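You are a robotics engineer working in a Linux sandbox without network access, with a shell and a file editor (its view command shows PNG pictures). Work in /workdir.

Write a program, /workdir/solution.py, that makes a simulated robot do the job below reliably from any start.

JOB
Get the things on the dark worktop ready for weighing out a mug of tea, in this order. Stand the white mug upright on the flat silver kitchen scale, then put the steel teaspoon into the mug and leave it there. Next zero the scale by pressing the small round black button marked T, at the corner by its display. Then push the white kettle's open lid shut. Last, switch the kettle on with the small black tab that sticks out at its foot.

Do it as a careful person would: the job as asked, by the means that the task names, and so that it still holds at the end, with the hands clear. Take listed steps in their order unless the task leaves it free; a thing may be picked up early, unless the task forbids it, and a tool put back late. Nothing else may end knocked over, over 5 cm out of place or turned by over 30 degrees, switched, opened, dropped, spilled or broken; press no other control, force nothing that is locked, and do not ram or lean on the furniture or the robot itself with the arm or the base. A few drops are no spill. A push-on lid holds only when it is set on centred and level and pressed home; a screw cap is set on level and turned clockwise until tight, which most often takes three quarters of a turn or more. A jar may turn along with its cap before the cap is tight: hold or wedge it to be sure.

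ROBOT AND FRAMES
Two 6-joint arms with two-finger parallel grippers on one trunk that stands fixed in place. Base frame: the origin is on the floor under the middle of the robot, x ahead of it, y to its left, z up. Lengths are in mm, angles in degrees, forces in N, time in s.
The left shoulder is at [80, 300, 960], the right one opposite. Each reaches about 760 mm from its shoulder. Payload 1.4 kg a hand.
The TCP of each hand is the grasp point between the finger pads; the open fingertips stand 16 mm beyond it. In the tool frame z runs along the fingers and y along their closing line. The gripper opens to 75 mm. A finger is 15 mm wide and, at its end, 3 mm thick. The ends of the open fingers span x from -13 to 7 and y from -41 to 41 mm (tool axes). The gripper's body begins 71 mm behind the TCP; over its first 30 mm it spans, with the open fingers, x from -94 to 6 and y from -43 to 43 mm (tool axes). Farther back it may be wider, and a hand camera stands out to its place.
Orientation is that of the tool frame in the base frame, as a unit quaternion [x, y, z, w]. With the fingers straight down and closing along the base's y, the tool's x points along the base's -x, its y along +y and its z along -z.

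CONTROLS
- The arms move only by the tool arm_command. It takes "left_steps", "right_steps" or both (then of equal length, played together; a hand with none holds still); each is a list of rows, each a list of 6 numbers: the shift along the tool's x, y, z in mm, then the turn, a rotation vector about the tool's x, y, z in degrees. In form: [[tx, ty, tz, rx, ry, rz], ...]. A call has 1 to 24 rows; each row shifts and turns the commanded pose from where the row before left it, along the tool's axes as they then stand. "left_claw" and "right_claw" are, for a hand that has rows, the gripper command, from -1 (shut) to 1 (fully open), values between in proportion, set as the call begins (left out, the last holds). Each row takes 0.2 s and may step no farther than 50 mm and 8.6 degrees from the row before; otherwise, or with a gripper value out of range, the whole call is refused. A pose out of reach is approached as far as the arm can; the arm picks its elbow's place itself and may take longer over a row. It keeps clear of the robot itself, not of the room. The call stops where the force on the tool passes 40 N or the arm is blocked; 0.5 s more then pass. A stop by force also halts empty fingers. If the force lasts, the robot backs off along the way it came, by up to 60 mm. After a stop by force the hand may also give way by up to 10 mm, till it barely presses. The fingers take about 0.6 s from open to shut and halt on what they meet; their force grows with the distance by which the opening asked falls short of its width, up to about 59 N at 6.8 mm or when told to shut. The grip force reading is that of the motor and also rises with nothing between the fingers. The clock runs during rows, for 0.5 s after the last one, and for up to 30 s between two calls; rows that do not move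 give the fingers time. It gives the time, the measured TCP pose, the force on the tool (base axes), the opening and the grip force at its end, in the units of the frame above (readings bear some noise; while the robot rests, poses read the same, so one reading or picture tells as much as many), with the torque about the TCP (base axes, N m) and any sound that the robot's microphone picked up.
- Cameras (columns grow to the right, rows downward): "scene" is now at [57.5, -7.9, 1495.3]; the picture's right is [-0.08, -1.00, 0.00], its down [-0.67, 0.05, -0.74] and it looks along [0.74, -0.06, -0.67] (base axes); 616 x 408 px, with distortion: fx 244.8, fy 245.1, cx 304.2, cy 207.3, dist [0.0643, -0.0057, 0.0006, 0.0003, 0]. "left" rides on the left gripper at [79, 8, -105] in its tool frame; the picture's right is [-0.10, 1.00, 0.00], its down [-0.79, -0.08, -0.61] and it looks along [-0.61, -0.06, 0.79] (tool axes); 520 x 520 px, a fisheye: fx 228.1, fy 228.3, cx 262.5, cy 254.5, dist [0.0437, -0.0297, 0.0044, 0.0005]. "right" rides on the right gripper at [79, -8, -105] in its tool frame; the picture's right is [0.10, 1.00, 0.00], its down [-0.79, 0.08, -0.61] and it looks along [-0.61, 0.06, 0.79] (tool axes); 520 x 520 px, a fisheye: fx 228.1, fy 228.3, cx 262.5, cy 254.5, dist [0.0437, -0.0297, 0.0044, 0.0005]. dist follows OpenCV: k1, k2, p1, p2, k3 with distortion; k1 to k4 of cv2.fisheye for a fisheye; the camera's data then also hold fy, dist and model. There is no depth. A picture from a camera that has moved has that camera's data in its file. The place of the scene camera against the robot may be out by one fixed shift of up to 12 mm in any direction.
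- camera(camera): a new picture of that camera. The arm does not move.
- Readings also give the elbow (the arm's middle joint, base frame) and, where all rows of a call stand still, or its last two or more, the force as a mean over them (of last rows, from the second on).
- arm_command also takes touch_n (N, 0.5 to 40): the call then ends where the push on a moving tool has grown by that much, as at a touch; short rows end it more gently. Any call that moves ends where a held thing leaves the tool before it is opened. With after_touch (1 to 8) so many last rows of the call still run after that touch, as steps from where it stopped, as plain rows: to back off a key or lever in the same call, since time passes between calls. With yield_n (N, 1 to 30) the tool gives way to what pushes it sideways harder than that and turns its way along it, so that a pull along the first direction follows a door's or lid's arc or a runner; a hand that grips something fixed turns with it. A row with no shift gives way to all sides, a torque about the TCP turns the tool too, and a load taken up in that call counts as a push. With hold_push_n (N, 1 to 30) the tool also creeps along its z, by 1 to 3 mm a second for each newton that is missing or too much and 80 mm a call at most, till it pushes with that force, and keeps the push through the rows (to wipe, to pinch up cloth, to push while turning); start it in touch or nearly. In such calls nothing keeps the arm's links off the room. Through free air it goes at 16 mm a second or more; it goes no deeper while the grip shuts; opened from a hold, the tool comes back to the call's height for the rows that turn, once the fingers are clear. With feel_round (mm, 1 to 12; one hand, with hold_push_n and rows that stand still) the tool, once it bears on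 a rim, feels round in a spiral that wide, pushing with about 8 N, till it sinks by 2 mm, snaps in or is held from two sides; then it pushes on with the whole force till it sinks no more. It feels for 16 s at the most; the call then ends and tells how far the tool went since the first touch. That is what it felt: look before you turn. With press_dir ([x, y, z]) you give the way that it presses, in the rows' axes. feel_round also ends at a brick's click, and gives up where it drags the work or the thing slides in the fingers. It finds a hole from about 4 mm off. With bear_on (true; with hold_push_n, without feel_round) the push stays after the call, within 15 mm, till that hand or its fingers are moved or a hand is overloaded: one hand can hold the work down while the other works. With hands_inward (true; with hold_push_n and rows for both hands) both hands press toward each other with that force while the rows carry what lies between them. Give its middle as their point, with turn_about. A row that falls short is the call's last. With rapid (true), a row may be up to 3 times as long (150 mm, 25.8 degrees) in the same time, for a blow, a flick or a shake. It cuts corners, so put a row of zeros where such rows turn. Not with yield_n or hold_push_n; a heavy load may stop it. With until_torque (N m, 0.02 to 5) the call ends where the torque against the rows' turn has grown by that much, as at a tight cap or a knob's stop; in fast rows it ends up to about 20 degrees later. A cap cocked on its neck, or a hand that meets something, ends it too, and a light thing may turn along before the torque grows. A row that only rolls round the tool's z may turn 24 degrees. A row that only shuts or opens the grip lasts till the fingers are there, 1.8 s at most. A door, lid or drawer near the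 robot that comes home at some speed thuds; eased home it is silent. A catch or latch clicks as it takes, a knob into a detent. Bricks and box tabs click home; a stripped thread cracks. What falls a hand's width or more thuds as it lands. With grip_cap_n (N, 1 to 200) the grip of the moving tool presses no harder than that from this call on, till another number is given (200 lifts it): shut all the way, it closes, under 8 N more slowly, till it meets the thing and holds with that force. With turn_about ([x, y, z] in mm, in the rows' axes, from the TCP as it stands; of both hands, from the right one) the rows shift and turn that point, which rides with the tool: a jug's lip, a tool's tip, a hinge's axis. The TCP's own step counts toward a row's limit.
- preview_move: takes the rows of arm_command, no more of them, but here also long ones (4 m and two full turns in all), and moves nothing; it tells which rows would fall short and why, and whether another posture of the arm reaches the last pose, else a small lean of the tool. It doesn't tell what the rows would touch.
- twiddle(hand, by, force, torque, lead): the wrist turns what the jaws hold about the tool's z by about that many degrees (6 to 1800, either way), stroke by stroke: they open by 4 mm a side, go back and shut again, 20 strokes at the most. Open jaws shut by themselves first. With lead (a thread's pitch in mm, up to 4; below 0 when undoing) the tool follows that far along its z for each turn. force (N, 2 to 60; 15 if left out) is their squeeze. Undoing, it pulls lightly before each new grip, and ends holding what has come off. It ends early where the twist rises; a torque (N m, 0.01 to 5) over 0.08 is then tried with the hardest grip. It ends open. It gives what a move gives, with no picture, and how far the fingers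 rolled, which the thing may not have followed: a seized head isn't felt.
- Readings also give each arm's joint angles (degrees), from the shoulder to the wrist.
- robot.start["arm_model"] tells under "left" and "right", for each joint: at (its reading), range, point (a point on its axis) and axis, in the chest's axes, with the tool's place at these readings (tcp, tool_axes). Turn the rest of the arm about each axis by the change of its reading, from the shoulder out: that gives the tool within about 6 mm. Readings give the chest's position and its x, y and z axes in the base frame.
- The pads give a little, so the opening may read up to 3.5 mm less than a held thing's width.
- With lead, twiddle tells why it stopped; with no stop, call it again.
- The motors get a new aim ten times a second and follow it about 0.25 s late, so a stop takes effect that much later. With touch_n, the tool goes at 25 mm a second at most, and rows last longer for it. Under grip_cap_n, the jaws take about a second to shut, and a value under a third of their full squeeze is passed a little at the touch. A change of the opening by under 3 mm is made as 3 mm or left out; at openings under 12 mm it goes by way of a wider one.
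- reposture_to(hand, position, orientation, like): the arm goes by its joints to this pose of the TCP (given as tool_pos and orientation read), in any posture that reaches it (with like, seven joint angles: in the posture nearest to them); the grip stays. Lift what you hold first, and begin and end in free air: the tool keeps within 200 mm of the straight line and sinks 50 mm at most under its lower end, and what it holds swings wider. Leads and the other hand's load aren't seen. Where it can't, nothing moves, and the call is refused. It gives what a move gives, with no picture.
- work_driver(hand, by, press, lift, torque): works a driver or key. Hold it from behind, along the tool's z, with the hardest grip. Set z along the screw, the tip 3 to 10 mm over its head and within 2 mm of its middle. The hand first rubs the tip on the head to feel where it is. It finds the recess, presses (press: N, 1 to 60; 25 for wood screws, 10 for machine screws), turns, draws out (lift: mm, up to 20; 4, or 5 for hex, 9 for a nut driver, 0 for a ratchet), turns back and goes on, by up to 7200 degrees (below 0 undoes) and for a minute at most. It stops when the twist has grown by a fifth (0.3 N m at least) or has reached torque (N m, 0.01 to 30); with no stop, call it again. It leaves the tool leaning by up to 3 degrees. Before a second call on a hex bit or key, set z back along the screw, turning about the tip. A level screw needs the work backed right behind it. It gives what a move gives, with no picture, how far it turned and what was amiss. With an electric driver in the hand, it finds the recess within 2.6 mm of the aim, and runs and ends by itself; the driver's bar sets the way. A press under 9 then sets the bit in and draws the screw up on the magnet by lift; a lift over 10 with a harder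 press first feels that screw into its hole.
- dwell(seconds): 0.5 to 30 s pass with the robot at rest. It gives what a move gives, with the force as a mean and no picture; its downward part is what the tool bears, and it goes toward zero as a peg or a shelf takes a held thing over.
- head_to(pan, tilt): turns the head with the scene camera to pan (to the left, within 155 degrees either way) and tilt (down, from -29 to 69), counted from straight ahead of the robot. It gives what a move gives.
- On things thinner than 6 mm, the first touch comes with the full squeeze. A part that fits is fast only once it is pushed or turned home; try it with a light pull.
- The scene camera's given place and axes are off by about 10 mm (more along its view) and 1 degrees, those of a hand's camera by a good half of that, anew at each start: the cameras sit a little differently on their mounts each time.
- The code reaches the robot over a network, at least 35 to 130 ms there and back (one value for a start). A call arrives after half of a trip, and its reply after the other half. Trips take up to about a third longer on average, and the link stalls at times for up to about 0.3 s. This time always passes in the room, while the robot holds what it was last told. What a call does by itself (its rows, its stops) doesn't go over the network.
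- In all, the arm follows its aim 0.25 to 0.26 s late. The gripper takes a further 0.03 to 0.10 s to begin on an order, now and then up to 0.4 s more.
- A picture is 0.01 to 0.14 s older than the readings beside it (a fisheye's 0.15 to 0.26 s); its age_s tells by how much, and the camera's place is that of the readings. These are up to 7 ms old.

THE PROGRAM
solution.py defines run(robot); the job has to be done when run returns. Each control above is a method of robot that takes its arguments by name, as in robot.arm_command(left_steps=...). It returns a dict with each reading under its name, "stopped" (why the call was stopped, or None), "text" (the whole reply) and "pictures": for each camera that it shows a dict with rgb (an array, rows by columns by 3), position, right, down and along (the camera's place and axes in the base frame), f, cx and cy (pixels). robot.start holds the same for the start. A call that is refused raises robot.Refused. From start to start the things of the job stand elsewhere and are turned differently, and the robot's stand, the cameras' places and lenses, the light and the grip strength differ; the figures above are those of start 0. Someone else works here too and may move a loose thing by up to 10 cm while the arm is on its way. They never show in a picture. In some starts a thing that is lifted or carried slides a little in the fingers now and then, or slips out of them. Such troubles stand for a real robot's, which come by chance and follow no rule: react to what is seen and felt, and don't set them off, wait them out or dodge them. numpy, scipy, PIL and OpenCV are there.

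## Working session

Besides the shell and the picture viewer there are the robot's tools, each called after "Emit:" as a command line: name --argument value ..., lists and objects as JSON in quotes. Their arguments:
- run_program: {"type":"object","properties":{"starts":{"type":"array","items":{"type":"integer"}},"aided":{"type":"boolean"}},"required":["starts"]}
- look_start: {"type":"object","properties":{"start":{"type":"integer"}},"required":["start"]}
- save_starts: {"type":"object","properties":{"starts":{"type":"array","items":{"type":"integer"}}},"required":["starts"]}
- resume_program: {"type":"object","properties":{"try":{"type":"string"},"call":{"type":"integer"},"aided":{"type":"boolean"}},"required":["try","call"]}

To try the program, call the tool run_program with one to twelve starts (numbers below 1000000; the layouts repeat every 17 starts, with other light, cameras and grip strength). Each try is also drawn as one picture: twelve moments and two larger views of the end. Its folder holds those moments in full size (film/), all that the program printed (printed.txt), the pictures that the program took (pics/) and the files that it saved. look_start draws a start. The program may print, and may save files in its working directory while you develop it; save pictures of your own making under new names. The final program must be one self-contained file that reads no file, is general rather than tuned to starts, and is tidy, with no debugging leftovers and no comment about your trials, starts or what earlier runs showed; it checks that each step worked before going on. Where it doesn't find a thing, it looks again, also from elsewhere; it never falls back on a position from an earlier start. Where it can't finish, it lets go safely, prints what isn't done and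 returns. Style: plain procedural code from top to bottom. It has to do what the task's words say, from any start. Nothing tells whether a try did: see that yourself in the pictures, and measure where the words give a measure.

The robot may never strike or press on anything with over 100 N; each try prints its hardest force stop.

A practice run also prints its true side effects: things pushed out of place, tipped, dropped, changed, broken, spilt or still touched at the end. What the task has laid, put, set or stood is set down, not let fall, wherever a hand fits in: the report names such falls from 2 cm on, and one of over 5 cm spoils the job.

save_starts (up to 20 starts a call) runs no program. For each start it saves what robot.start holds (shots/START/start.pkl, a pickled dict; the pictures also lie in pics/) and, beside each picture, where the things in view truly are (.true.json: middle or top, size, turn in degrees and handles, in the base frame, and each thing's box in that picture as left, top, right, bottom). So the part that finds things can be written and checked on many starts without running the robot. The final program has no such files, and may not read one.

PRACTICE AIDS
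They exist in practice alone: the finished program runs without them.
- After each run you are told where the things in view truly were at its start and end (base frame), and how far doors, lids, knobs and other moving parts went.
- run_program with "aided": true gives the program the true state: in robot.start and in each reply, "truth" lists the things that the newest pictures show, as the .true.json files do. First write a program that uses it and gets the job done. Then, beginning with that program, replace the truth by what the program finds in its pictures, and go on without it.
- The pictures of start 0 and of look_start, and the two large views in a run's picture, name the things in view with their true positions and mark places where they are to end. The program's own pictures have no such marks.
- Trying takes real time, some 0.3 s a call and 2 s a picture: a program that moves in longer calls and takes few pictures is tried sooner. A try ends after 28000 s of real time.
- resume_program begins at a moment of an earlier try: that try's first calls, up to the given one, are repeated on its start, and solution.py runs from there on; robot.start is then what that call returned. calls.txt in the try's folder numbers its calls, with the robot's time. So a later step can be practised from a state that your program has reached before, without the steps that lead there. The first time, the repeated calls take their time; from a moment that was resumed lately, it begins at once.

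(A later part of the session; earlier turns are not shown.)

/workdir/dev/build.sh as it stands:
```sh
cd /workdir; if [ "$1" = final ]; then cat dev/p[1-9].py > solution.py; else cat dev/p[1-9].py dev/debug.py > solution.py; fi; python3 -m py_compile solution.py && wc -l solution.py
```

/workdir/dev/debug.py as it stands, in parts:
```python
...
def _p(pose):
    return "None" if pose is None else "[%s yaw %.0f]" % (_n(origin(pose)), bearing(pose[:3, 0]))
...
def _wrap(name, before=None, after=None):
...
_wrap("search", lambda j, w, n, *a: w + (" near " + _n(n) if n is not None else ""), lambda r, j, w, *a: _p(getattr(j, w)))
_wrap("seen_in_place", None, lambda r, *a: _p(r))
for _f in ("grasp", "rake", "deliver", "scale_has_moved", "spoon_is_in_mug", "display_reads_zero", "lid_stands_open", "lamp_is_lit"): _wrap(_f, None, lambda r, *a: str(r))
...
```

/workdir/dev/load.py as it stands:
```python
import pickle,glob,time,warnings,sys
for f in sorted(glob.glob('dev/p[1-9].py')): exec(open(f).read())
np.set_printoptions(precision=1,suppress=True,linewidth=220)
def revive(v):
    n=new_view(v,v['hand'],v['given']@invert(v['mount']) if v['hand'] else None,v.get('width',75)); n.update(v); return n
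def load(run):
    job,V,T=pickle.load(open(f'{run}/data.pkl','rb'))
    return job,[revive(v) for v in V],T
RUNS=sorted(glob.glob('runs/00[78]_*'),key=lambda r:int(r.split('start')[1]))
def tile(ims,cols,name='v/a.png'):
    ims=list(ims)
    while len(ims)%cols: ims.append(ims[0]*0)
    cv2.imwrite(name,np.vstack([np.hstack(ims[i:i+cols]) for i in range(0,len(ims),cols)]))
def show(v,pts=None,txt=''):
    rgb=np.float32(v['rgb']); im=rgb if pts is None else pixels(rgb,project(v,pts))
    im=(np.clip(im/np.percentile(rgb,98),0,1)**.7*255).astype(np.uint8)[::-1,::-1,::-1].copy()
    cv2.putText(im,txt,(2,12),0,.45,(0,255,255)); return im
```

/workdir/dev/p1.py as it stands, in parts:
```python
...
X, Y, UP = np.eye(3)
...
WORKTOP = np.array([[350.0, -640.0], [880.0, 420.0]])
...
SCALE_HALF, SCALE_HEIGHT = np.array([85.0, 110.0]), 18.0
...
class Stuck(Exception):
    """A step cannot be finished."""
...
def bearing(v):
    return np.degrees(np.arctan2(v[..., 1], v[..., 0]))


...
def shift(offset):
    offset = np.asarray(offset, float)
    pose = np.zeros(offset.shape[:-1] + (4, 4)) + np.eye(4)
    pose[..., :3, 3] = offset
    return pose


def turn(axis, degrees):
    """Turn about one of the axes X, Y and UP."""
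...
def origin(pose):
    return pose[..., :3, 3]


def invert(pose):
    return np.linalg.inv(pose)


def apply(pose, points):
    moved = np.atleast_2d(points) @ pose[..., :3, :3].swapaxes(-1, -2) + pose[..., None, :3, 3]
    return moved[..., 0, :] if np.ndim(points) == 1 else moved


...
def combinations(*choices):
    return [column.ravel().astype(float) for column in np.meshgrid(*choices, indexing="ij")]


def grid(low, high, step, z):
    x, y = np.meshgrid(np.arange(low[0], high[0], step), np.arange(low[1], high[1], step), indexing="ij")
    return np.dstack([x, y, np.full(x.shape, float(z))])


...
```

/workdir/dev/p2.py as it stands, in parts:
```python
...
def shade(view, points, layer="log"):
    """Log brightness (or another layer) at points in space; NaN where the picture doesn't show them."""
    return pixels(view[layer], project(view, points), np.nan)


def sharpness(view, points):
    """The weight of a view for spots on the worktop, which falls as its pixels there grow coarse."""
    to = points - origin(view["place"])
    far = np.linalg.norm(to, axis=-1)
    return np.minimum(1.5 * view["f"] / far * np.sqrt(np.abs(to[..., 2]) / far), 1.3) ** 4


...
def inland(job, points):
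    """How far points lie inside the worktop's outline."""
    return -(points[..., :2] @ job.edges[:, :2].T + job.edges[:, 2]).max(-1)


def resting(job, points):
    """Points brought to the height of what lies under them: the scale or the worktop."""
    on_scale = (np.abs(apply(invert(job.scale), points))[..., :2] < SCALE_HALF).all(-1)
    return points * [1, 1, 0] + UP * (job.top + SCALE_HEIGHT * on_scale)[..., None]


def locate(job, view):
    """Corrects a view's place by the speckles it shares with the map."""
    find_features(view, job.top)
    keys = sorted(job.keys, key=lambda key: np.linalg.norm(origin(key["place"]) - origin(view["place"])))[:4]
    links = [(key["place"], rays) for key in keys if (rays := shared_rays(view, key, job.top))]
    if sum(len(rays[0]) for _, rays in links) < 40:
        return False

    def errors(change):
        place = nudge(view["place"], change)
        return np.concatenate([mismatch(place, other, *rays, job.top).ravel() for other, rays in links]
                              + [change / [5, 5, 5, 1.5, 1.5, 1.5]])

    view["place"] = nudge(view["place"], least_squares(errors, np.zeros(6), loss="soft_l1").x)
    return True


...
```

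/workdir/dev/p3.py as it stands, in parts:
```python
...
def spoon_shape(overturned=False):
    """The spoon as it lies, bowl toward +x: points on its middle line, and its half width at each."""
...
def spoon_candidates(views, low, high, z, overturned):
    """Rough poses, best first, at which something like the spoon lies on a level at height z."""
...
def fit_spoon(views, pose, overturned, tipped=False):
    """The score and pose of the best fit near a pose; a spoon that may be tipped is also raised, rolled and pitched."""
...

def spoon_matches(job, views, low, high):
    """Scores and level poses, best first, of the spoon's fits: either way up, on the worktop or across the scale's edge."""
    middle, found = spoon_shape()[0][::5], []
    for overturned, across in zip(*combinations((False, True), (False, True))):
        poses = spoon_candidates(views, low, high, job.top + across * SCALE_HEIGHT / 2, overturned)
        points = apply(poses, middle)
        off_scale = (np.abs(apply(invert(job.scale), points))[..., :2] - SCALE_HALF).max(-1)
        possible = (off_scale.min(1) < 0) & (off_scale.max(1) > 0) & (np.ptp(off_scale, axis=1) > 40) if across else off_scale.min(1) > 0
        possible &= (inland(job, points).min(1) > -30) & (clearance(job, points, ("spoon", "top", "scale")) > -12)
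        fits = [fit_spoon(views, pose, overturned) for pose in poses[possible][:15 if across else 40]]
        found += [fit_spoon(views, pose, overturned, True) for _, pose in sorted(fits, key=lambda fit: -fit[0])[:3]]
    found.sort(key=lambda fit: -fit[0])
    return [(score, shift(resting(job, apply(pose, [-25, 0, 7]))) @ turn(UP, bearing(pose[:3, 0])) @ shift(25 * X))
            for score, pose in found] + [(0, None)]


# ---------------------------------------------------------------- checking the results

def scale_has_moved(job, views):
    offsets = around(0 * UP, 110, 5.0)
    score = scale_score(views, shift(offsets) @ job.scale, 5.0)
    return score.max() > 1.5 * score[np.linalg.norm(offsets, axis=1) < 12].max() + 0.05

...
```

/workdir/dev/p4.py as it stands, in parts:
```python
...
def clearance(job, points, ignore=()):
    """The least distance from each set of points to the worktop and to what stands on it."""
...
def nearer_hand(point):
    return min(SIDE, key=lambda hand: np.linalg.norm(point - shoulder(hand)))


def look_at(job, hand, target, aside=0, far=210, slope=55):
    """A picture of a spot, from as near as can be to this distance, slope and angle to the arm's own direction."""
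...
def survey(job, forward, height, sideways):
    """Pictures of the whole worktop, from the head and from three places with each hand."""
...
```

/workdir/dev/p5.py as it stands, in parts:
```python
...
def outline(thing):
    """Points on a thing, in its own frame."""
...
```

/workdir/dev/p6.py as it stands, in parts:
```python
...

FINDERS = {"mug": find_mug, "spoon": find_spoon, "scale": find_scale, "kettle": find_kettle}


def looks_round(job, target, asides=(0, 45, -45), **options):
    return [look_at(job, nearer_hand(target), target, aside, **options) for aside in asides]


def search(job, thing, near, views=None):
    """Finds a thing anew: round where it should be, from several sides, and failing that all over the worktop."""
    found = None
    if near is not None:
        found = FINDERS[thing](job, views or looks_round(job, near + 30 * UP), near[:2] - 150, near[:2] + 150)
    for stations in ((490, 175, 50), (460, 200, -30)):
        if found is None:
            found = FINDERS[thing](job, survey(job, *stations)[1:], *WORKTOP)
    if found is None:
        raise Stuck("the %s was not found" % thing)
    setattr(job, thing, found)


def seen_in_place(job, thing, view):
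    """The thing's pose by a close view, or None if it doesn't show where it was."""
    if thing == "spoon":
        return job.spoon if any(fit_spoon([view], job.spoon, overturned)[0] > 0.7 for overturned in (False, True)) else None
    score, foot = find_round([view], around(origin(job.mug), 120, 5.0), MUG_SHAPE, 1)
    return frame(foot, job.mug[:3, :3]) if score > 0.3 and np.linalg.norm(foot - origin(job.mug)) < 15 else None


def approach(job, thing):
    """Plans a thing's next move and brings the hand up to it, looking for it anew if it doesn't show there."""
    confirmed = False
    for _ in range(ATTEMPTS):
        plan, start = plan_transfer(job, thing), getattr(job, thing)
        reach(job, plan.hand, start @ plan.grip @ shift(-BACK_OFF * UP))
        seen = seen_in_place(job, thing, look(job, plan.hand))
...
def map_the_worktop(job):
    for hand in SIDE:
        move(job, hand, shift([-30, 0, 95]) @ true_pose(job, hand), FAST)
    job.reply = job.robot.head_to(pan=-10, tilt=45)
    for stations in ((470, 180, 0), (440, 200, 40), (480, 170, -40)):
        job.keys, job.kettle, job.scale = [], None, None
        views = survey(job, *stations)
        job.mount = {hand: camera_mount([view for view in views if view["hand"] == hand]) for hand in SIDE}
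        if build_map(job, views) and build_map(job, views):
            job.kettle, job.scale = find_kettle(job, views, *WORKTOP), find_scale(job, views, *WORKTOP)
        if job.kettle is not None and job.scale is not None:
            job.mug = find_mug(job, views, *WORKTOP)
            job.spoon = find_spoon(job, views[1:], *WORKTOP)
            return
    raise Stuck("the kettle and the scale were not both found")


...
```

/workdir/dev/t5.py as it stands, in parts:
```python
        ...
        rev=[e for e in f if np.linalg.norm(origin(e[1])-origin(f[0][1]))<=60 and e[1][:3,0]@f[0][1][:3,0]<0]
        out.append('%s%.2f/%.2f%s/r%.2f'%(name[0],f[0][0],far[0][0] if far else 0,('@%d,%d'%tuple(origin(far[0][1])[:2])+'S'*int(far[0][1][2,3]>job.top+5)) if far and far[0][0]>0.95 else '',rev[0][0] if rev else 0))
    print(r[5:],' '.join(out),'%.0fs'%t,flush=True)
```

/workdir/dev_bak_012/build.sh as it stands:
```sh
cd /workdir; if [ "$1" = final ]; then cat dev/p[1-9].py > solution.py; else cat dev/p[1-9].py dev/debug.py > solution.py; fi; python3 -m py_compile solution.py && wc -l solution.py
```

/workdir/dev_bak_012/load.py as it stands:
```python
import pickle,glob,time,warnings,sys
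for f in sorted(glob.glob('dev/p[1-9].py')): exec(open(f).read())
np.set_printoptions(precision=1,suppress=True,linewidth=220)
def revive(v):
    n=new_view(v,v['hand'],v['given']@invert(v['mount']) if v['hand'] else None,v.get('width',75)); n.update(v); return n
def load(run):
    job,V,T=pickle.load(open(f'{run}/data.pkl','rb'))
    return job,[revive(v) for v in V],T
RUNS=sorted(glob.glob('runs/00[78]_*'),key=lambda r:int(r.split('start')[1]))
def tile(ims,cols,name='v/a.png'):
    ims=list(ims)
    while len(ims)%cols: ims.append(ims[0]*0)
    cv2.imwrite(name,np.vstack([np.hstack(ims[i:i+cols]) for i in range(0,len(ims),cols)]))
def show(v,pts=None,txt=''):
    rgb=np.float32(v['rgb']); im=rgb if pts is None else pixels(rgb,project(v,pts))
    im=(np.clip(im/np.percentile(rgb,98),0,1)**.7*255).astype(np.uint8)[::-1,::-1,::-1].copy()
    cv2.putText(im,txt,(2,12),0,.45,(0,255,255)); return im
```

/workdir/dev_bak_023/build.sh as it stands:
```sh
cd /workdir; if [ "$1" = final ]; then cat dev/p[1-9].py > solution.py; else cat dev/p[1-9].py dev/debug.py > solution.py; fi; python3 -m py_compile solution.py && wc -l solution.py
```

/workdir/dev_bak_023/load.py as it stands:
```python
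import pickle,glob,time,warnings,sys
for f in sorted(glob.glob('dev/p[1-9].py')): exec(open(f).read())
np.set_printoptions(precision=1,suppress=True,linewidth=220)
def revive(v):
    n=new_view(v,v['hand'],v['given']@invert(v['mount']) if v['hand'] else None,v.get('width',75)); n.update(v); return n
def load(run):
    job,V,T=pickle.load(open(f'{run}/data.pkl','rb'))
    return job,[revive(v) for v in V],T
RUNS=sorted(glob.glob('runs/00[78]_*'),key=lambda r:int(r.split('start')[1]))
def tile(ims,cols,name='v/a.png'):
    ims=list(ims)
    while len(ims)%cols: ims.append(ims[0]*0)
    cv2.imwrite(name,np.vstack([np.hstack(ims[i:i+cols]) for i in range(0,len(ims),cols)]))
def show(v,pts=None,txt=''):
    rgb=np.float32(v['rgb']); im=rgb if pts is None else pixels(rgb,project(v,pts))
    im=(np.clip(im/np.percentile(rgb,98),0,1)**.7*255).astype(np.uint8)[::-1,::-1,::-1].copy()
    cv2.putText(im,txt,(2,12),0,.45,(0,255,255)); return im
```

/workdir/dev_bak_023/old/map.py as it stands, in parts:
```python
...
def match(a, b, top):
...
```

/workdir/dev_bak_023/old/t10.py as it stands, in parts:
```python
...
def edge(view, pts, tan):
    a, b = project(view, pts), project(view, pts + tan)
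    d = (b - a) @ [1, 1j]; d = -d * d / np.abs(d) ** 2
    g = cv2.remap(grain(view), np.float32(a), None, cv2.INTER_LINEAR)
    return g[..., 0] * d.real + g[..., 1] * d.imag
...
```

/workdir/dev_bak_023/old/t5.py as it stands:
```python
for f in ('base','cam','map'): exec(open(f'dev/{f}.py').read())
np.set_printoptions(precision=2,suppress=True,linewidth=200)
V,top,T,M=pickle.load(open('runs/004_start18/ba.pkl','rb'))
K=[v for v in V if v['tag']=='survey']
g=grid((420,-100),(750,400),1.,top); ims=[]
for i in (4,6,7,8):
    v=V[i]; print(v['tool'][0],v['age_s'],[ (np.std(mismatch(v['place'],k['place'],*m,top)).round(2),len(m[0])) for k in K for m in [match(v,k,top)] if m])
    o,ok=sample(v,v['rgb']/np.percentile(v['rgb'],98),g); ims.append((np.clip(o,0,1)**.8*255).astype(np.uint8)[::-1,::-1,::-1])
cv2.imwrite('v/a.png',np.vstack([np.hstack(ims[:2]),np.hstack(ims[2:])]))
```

```bash
cd /workdir && python3 - <<'EOF'
p='dev/p6.py'; s=open(p).read()
a=s.index('FINDERS = '); b=s.index('def seen_in_place')
s=s[:a].rstrip('\n')+'''

def looks_round(job, target, asides=(0, 45, -45), **options):
    return [look_at(job, nearer_hand(target), target, aside, **options) for aside in asides]


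def find_spoon(job, views, low, high):
    """The spoon's pose; a doubtful match counts only if it holds in pictures of that very spot."""
    score, pose = spoon_matches(job, views, low, high)[0]
    if 0.85 < score < 1.3:
        spot = origin(pose)
        score, pose = spoon_matches(job, looks_round(job, spot, (25, -25, 0)), spot[:2] - 30, spot[:2] + 30)[0]
    return pose if score > 1.05 else None


def search(job, thing, near, views=None):
    """Finds a thing anew: round where it should be, from several sides, and failing that all over the worktop."""
    find = {"mug": find_mug, "spoon": find_spoon, "scale": find_scale, "kettle": find_kettle}[thing]
    found = None
    if near is not None:
        views = views or looks_round(job, near if thing == "spoon" else near + 30 * UP)
        found = find(job, views, near[:2] - 150, near[:2] + 150)
    for stations in ((490, 175, 50), (460, 200, -30)):
        if found is None:
            found = find(job, survey(job, *stations)[1:], *WORKTOP)
    if found is None:
        raise Stuck("the %s was not found" % thing)
    setattr(job, thing, found)


'''+s[b:]
s=s.replace("job.spoon = find_spoon(job, views[1:], *WORKTOP)","job.spoon = spoon_matches(job, views[1:], *WORKTOP)[0][1]")
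open(p,'w').write(s)
p='dev/debug.py'; s=open(p).read()
s=s.replace('''_wrap("seen_in_place"''','''_wrap("spoon_matches", None, lambda r, *a: " ".join("%.2f%s" % (s, _p(p)) for s, p in r[:1] + [e for e in r[:-1] if np.linalg.norm(origin(e[1]) - origin(r[0][1])) > 60][:1]))
_wrap("seen_in_place"''')
open(p,'w').write(s)
EOF
(timeout 560 python3 dev/t5.py 0 > /tmp/a0.txt 2>&1 &) ; timeout 560 python3 dev/t5.py 1 > /tmp/a1.txt 2>&1; sleep 10; cat /tmp/a0.txt /tmp/a1.txt
```

```text
012_start55 s1.28/0.82/r0.00 n1.55/0.73/r1.12 n1.31/0.76/r0.93 7s
012_start58 s1.19/0.79/r0.00 n1.38/0.92/r0.66 n1.49/0.63/r1.02 8s
023_start64 s1.60/1.07@434,-149/r1.08 n1.66/0.73/r0.86 9s
023_start72 s1.29/0.83/r0.00 n1.51/0.66/r1.03 n2.05/0.93/r1.11 n1.53/0.73/r1.11 8s
023_start75 s1.09/0.91/r0.00 n1.50/1.26@487,-59/r0.72 n1.54/0.81/r0.90 9s
024_start79 s1.88/0.92/r1.23 n1.84/0.81/r1.14 7s
024_start89 s1.28/0.79/r0.00 n1.51/1.07@595,96S/r1.08 n0.83/0.61/r0.00 9s
025_start72 s1.33/0.86/r0.00 n1.52/0.95/r1.13 n1.39/0.76/r0.76 n1.56/0.00/r0.81 6s
025_start92 s1.13/1.01@564,123/r0.66 n1.44/0.84/r0.81 n1.31/1.02@559,103S/r0.98 9s
026_start79 s1.87/0.97@510,272/r1.28 n1.86/0.88/r1.14 n1.77/0.53/r1.16 n0.79/0.72/r0.00 n0.86/0.85/r0.00 n0.87/0.64/r0.78 n0.86/0.72/r0.00 n0.83/0.76/r0.58 8s
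012_start56 s1.31/0.72/r0.84 n1.61/0.89/r0.91 n1.33/0.98@555,128/r0.00 n1.73/0.98@557,142S/r1.06 9s
013_start64 s1.64/1.07@433,-151/r1.07 n1.64/0.74/r1.10 n0.93/0.90/r0.65 8s
023_start68 s1.31/0.87/r1.13 n1.68/0.79/r1.12 n1.60/0.96@560,135S/r0.94 8s
023_start73 s1.29/0.91/r0.00 n1.61/1.03@556,131/r0.91 n1.73/0.92/r0.94 9s
024_start72 s1.27/0.85/r0.00 n1.49/0.90/r1.04 n1.27/0.84/r1.13 9s
024_start82 s1.77/0.86/r1.13 n1.57/0.80/r1.04 8s
025_start106 s1.26/0.78/r0.00 n1.57/1.03@596,97/r1.07 n1.37/0.74/r0.98 n1.28/0.68/r0.84 n1.70/0.00/r0.97 6s
025_start89 s1.27/0.81/r0.00 n1.50/0.98@594,93/r1.14 n1.51/0.83/r0.97 n1.63/0.85/r1.18 9s
026_start76 s2.05/0.90/r1.17 n1.92/0.84/r1.03 n1.13/0.68/r0.00 n1.34/1.12@753,-51/r0.77 n1.97/0.84/r1.00 n0.77/0.77/r0.73 n0.78/0.73/r0.00 9s
```

```bash
cd /workdir && cat > dev/t2.py <<'EOF'
exec(open('dev/load.py').read())
import re
ims=[]
for r,k in (('023_start75',1),('023_start64',0),('024_start89',1),('025_start92',0),('025_start106',1),('026_start76',3),('023_start73',1),('013_start64',2)):
    r='runs/'+r
    job,V,T=load(r); job.spoon_in=job.lid_shut=False
    L=open(r+'/log.txt').read().splitlines()
    sets=[('survey',list(range(1,7)),None)]
    for i,l in enumerate(L):
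        m=re.match(r'\s*search spoon near (\S+) (\S+)',l)
        if m:
            ns=[int(x.split()[2]) for x in L[i:i+16] if 'LOOK' in x][:3]; sets.append(('near',ns,np.float32(m.groups())))
    name,ns,near=sets[k]
    views=[V[n] for n in ns]; lo,hi=(near-150,near+150) if near is not None else WORKTOP
    st=V[ns[-1]+1]['state'] if name=='survey' else V[ns[0]]['state']
    for k,x in st.items(): setattr(job,k,x)
    f=spoon_matches(job,views,lo,hi)[:-1]
    far=[e for e in f if np.linalg.norm(origin(e[1])-origin(f[0][1]))>60]
    sc,p=far[0]
    print(r,sc,origin(p),bearing(p[:3,0]),(np.abs(apply(invert(job.scale), apply(p,spoon_shape()[0][::5])))[..., :2] - SCALE_HALF).max(-1))
    v=max(views,key=lambda v:sharpness(v,origin(p))*np.isfinite(shade(v,apply(p,spoon_shape()[0]))).mean())
    g=grid(origin(p)[:2]-120,origin(p)[:2]+120,.8,job.top+8)[:300,:300]
    im=show(v,g,r[5:]+' %.2f'%sc)
    for q in apply(p,spoon_shape()[0][::3]): cv2.circle(im,(299-int((q[1]-g[0,0,1])/.8),299-int((q[0]-g[0,0,0])/.8)),1,(0,0,255),-1)
    ims.append(im)
tile(ims,4)
EOF
python3 dev/t2.py
```

```text
runs/023_start75 1.260862041107129 [487.7 -59.7 902.1] 73.10281101868543 [218.3 199.9 181.5 163.  144.6 124.4 107.3  90.2]
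runs/023_start64 1.0689929947884196 [ 434.5 -149.8  906.6] -108.40000000000002 [ 47.7  63.   81.   98.9 116.9 136.7 153.4 170. ]
runs/024_start89 1.0684408831174321 [595.3  96.3 929.3] 9.002256993749437 [ 29.6  10.8  -0.1  -3.3  -6.6 -10.1 -13.1 -16.2]
runs/025_start92 1.0119596315234392 [564.9 123.9 901.1] -75.33760698985589 [13.2  8.   2.9 -2.3 -7.5 -0.3 16.8 33.8]
runs/025_start106 1.0255825939809866 [596.5  97.8 908.1] 162.08120819489747 [16.6 10.8  5.1 -0.6 -6.3 -8.3  8.7 25.6]
runs/026_start76 1.115676384018321 [753.9 -51.5 908.9] 86.55475292287224 [77.6 78.8 79.9 81.1 82.2 83.5 84.5 85.6]
runs/023_start73 1.0276775940841034 [556.6 131.  907.4] -78.3252154667794 [10.5  6.4  2.4 -1.6 -5.7 -6.3 11.1 28.4]
runs/013_start64 0.9043812235426938 [ 547.9 -218.8  905.7] -9.728223480595952 [167.4 171.1 174.8 178.5 182.3 186.4 189.8 193.3]
```

View /workdir/v/a.png

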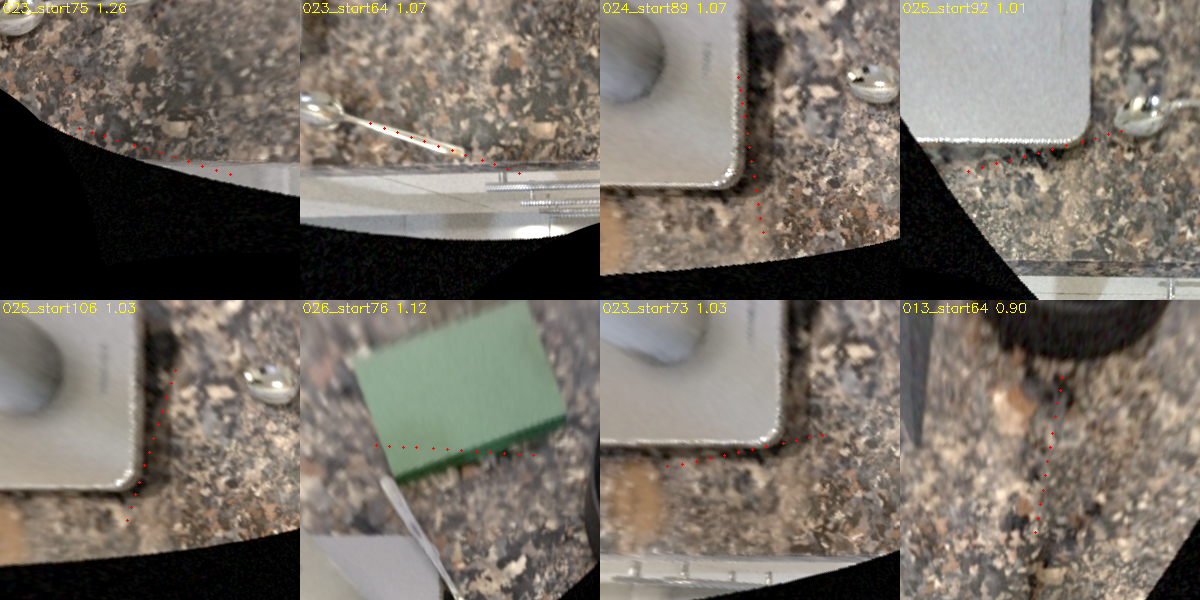

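```bash
cd /workdir && ls shots | head -40 && python3 - <<'EOF'
import json,glob
for d in sorted(glob.glob('shots/*'),key=lambda d:int(d.split('/')[1]))[:20]:
    seen={}
    for f in glob.glob(d+'/**/*.true.json',recursive=True):
        J=json.load(open(f))
        for t in (J if isinstance(J,list) else J.get('things',J.values())):
            seen[t['name']]=t
    print(d,'; '.join('%s %s'%(n[:14],[round(x) for x in (t.get('middle') or t.get('top'))[:2]]) for n,t in seen.items() if not any(k in n for k in ('button','tab','lid','display'))))
EOF
```

```text
0
1
10
11
12
13
14
15
16
2
3
4
5
6
7
8
9Traceback (most recent call last):
  File "<stdin>", line 8, in <module>
  File "<stdin>", line 8, in <genexpr>
TypeError: 'NoneType' object is not subscriptable
```

```bash
cd /workdir && python3 - <<'EOF'
import json,glob
for d in sorted(glob.glob('shots/*'),key=lambda d:int(d.split('/')[1]))[:20]:
    seen={}
    for f in glob.glob(d+'/**/*.true.json',recursive=True):
        J=json.load(open(f))
        for t in (J if isinstance(J,list) else J.get('things',J.values())):
            seen[t['name']]=t
    print(d,'; '.join('%s %s'%(n[:14],[round(x) for x in (t.get('middle') or t.get('top') or [0,0])[:2]]) for n,t in seen.items() if not any(k in n for k in ('button','tab','lid','display'))))
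EOF
```

```text
shots/0 mug [0, 0]; kitchen scale  [637, 192]; teaspoon [0, 0]; tea mug [628, -366]; kettle switch [0, 0]; kitchen scale [0, 0]
shots/1 mug [0, 0]; kitchen scale  [637, 92]; teaspoon [0, 0]; tea mug [512, -412]; kettle switch [0, 0]; kitchen scale [0, 0]
shots/2 mug [0, 0]; kitchen scale  [587, 42]; teaspoon [0, 0]; tea mug [497, -385]; kettle switch [0, 0]; kitchen scale [0, 0]
shots/3 mug [0, 0]; kitchen scale  [637, 192]; teaspoon [0, 0]; tea mug [565, -294]; kettle switch [0, 0]; kitchen scale [0, 0]
shots/4 mug [0, 0]; kitchen scale  [637, 192]; teaspoon [0, 0]; kettle switch [0, 0]; kitchen scale [0, 0]; kitchen timer [0, 0]; dial [0, 0]; top sink count [0, 0]; kettle base [0, 0]; kettle [0, 0]
shots/5 mug [0, 0]; kitchen scale  [637, 192]; teaspoon [0, 0]; kettle switch [0, 0]; kitchen scale [0, 0]; kitchen timer [0, 0]; dial [0, 0]
shots/6 mug [0, 0]; kitchen scale  [637, 192]; teaspoon [0, 0]; tea mug [547, -161]; kettle switch [0, 0]; kitchen scale [0, 0]; kitchen timer [0, 0]; dial [0, 0]; top sink count [0, 0]; kettle base [0, 0]; kettle [0, 0]
shots/7 mug [0, 0]; kitchen scale  [637, 192]; teaspoon [0, 0]; tea mug [568, -176]; kettle switch [0, 0]; kitchen scale [0, 0]; kitchen timer [0, 0]; dial [0, 0]; top sink count [0, 0]; kettle base [0, 0]; kettle [0, 0]
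shots/8 mug [0, 0]; kitchen scale  [587, 42]; teaspoon [0, 0]; tea mug [488, -463]; kettle switch [0, 0]; kitchen scale [0, 0]
shots/9 mug [0, 0]; kitchen scale  [587, 42]; teaspoon [0, 0]; tea mug [542, -470]; kettle switch [0, 0]; kitchen scale [0, 0]
shots/10 mug [0, 0]; kitchen scale  [587, 42]; teaspoon [0, 0]; tea mug [533, -354]; kettle switch [0, 0]; kitchen scale [0, 0]
shots/11 mug [0, 0]; kitchen scale  [587, 42]; teaspoon [0, 0]; tea mug [488, -482]; kettle switch [0, 0]; kitchen scale [0, 0]
shots/12 mug [0, 0]; kitchen scale  [637, 192]; teaspoon [0, 0]; kettle switch [0, 0]; kitchen scale [0, 0]; kitchen timer [0, 0]; dial [0, 0]; top sink count [0, 0]; kettle base [0, 0]; kettle [0, 0]
shots/13 mug [0, 0]; kitchen scale  [587, 42]; teaspoon [0, 0]; tea mug [544, -337]; kettle switch [0, 0]; kitchen scale [0, 0]; top sink count [0, 0]; kettle base [0, 0]; kettle [0, 0]; kitchen timer [0, 0]; dial [0, 0]; second sink co [0, 0]
shots/14 mug [0, 0]; kitchen scale  [637, 192]; teaspoon [0, 0]; tea mug [548, -300]; kettle switch [0, 0]; kitchen scale [0, 0]
shots/15 mug [0, 0]; kitchen scale  [587, 42]; teaspoon [0, 0]; tea mug [482, -400]; kettle switch [0, 0]; kitchen scale [0, 0]
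shots/16 mug [0, 0]; kitchen scale  [587, 42]; teaspoon [0, 0]; tea mug [530, -518]; kettle switch [0, 0]; kitchen scale [0, 0]
```

```bash
cd /workdir && cat > dev/t2.py <<'EOF'
exec(open('dev/load.py').read())
ims=[]; done=set()
for r in sorted(glob.glob('runs/02[345]_*')+glob.glob('runs/01[23]_*')):
    n=int(r.split('start')[1])%17
    if n in done: continue
    try: job,V,T=pickle.load(open(f'{r}/data.pkl','rb'))
    except Exception: continue
    done.add(n)
    v=V[0]
    ims.append((n,show(v,grid((380,-640),(880,420),3.0,job.top),str(n))))
tile([i for n,i in sorted(ims,key=lambda e:e[0])],4)
EOF
python3 dev/t2.py
```

```text
(no output)
```

View /workdir/v/a.png

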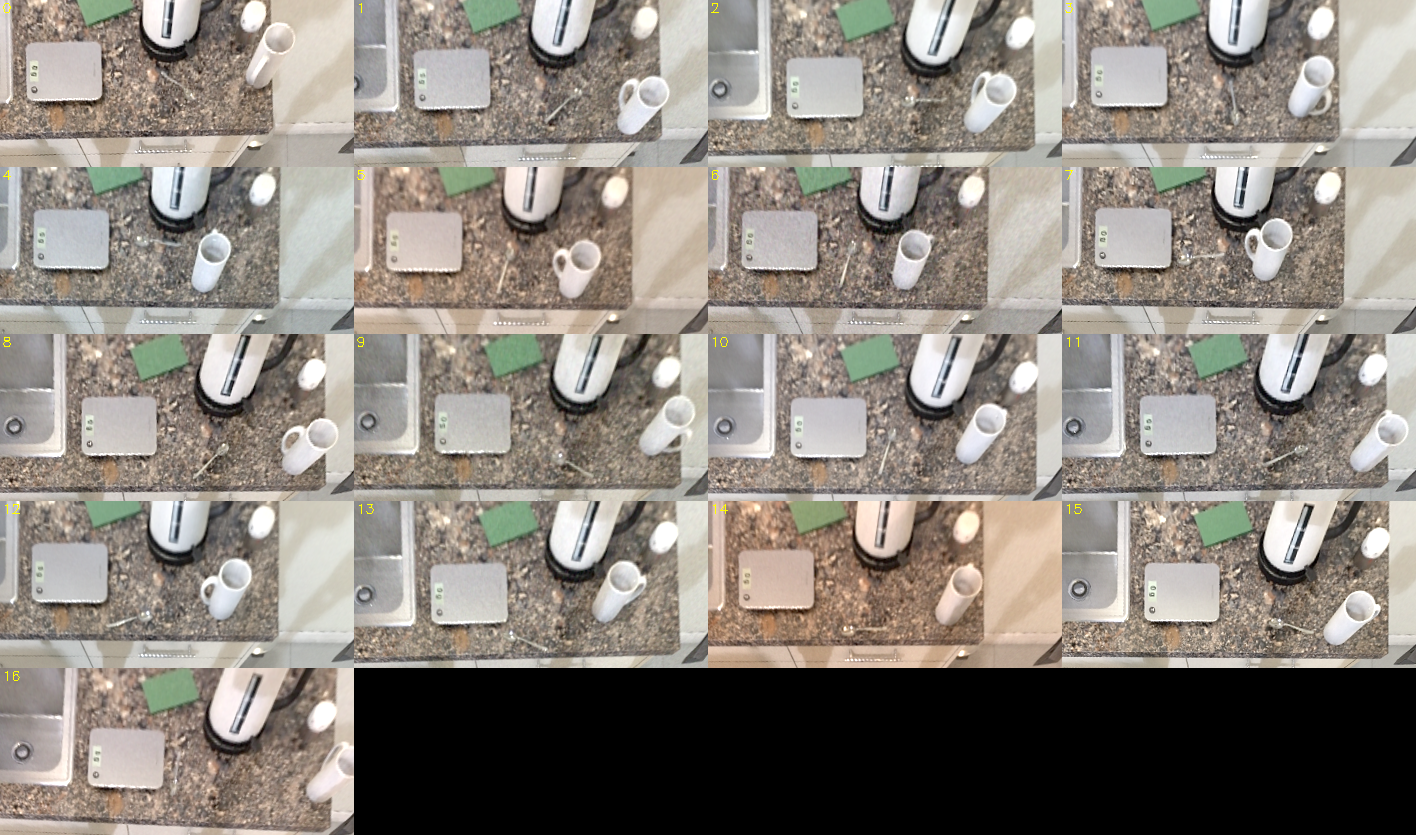

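```bash
cd /workdir && python3 - <<'EOF'
p='dev/p3.py'; s=open(p).read()
a=s.index('def spoon_matches'); b=s.index('# ---------------------------------------------------------------- checking the results')
s=s[:a]+'''def spoon_matches(job, views, low, high):
    """Scores and level poses, best first, of the spots where the spoon may lie, either way up or across the scale's edge."""
    middle, fits = spoon_shape()[0][::5], []
    for overturned, across in zip(*combinations((False, True), (False, True))):
        poses = spoon_candidates(views, low, high, job.top + across * SCALE_HEIGHT / 2, overturned)
        points = apply(poses, middle)
        least, most = off_scale(job, points).min(1), off_scale(job, points).max(1)
        possible = (least < 0) & (most > 0) & (most - least > 40) if across else least > 0
        possible &= (inland(job, points).min(1) > -30) & (clearance(job, points, ("spoon", "top", "scale")) > -12)
        level = [fit_spoon(views, pose, overturned) for pose in poses[possible][:15 if across else 40]]
        for _, pose in sorted(level, key=lambda fit: -fit[0])[:3]:
            score, pose = fit_spoon(views, pose, overturned, tipped=True)
            fits.append((score - 0.3 * (np.abs(off_scale(job, apply(pose, middle))) < 14).mean(), pose))
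    matches = []
    for score, pose in sorted(fits, key=lambda fit: -fit[0]):
        pose = shift(resting(job, apply(pose, [-25, 0, 7]))) @ turn(UP, bearing(pose[:3, 0])) @ shift(25 * X)
        if all(np.linalg.norm(origin(pose) - origin(other)) > 40 for _, other in matches):
            matches.append((score, pose))
    return matches or [(0, None)]


'''+s[b:]
open(p,'w').write(s)
p='dev/p2.py'; s=open(p).read()
a=s.index('def resting'); b=s.index('def locate')
s=s[:a]+'''def off_scale(job, points):
    """How far points lie outside the scale's outline."""
    return (np.abs(apply(invert(job.scale), points))[..., :2] - SCALE_HALF).max(-1)


def resting(job, points):
    """Points brought to the height of what lies under them: the scale or the worktop."""
    return points * [1, 1, 0] + UP * (job.top + SCALE_HEIGHT * (off_scale(job, points) < 0))[..., None]


'''+s[b:]
open(p,'w').write(s)
p='dev/p6.py'; s=open(p).read()
a=s.index('def find_spoon'); b=s.index('def search')
s=s[:a]+'''def find_spoon(job, views, low, high):
    """The spoon's pose; a doubtful match counts only if it holds in pictures of that very spot."""
    for score, pose in spoon_matches(job, views, low, high)[:2]:
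        if 0.88 < score < 1.3:
            spot = origin(pose)
            score, pose = spoon_matches(job, looks_round(job, spot, (25, -25, 0)), spot[:2] - 30, spot[:2] + 30)[0]
        if score > 1.05:
            return pose
    return None


'''+s[b:]
open(p,'w').write(s)
p='dev/t5.py'; s=open(p).read()
s=s.replace("f=spoon_matches(job,views,lo,hi)[:-1]","f=spoon_matches(job,views,lo,hi)").replace("""'%s%.2f/%.2f%s/r%.2f'""","""'%s%.2f/%.2f%s%.0s'""")
open(p,'w').write(s)
p='dev/debug.py'; s=open(p).read()
s=s.replace("r[:1] + [e for e in r[:-1] if np.linalg.norm(origin(e[1]) - origin(r[0][1])) > 60][:1]","r[:2]")
open(p,'w').write(s)
EOF
(timeout 560 python3 dev/t5.py 0 > /tmp/a0.txt 2>&1 &) ; timeout 560 python3 dev/t5.py 1 > /tmp/a1.txt 2>&1; sleep 10; cat /tmp/a0.txt /tmp/a1.txt
```

```text
012_start55 s1.28/0.82 n1.55/0.71 n1.31/0.76 9s
012_start58 s1.19/0.79 n1.38/0.79 n1.49/0.58 8s
023_start64 s1.60/0.57 n1.66/0.55 7s
023_start72 s1.29/0.83 n1.51/0.62 n2.05/0.93 n1.53/0.00 8s
023_start75 s1.09/0.91 n1.50/1.26@487,-59 n1.54/0.68 8s
024_start79 s1.88/0.92 n1.84/0.81 6s
024_start89 s1.28/0.79 n1.51/0.88 n0.83/0.61 8s
025_start72 s1.33/0.86 n1.52/0.89 n1.39/0.71 n1.56/0.00 5s
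025_start92 s1.13/0.93 n1.44/0.72 n1.31/0.95@483,-39 7s
026_start79 s1.87/0.97@510,272 n1.86/0.88 n1.77/0.45 n0.72/0.63 n0.86/0.68 n0.65/0.64 n0.86/0.72 n0.83/0.61 8s
012_start56 s1.31/0.72 n1.61/0.67 n1.33/0.76 n1.73/0.80 8s
013_start64 s1.64/1.07@433,-151 n1.64/0.56 n0.90/0.67 7s
023_start68 s1.31/0.87 n1.68/0.79 n1.60/0.77 8s
023_start73 s1.29/0.91 n1.61/0.77 n1.73/0.78 8s
024_start72 s1.27/0.85 n1.49/0.90 n1.27/0.84 8s
024_start82 s1.77/0.86 n1.57/0.69 8s
025_start106 s1.26/0.78 n1.57/0.80 n1.37/0.63 n1.28/0.62 n1.70/0.00 5s
025_start89 s1.27/0.75 n1.50/0.79 n1.51/0.64 n1.63/0.62 8s
026_start76 s2.05/0.90 n1.92/0.84 n1.02/0.68 n1.19/1.12@753,-51 n1.97/0.00 n0.73/0.67 n0.78/0.64 8s
026_start80 s1.61/0.84 n1.70/0.67 n0.75/0.66 n0.84/0.77 n0.84/0.72 n0.71/0.51 n0.90/0.74 n0.72/0.69 n0.85/0.75 n0.78/0.77 n0.84/0.70 n0.83/0.58 n0.74/0.74 n0.66/0.65 n0.86/0.69 n0.73/0.68 n0.94/0.79 n0.85/0.60 8s
```

```bash
cd /workdir && sh dev/build.sh && rm -rf dev_bak_027 && cp -r dev dev_bak_027 && cat dev/brief.py
```

```text
1462 solution.py
import sys,re,glob
for r in sorted(sum((glob.glob(a) for a in sys.argv[1:]),[])):
    L=open(r+'/log.txt').read().splitlines(); out=[]; stack={}
    for l in L:
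        d=len(l)-len(l.lstrip()); t=l.strip()
        if t.startswith('#'):
            m=re.search(r' w([\d.]+) g\d+ +(.*)',t)
            if m:
                x=re.sub(r'miss\[.*?\]|EXERT \S+','',m.group(2)).strip()
                if x: out.append('<%s %s %s>'%(t.split()[0],re.search(r'tip\[.*?\]',t).group(0),re.sub(r'stopped in row \d+ \(\w+ hand\): |; the commanded.*','',x)[:70]))
                if ' W0 ' in t and stack.get(d-2,'').startswith('grasp'): out.append('w'+m.group(1))
        elif t.startswith('='):
            f=stack.get(d,'').split()[0]; v=t.split()
            if f=='plan_transfer': out.append('| %s %s%s %s'%(stack[d].split()[1][:2],v[1][0],{'final=final':'F','final=True':'F','final=rake':'RAKE'}.get(v[2],'h'),v[4]))
            elif f=='seen_in_place':
                if v[1]=='None': out.append('NOTSEEN')
            elif f in('grasp',):
                if v[1]!='True': out.append(f.upper()+'-FAIL')
            elif f=='lid_stands_open': out.append('lid:'+v[1][0])
            elif f in('scale_has_moved',):
                if v[1]!='False': out.append(f.upper())
            elif f in('spoon_is_in_mug','display_reads_zero','lamp_is_lit'):
                if v[1]!='True': out.append('NOT-'+f)
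            elif f=='map_the_worktop' and 'None' in t: out.append(t)
        elif t:
            stack[d]=t
            if t.startswith('survey') and d and not stack.get(0,'').startswith('map'): out.append('SURVEY')
    print(r.split('/')[1],' '.join(out), open(r+'/printed.txt').read()[:300].strip())
```

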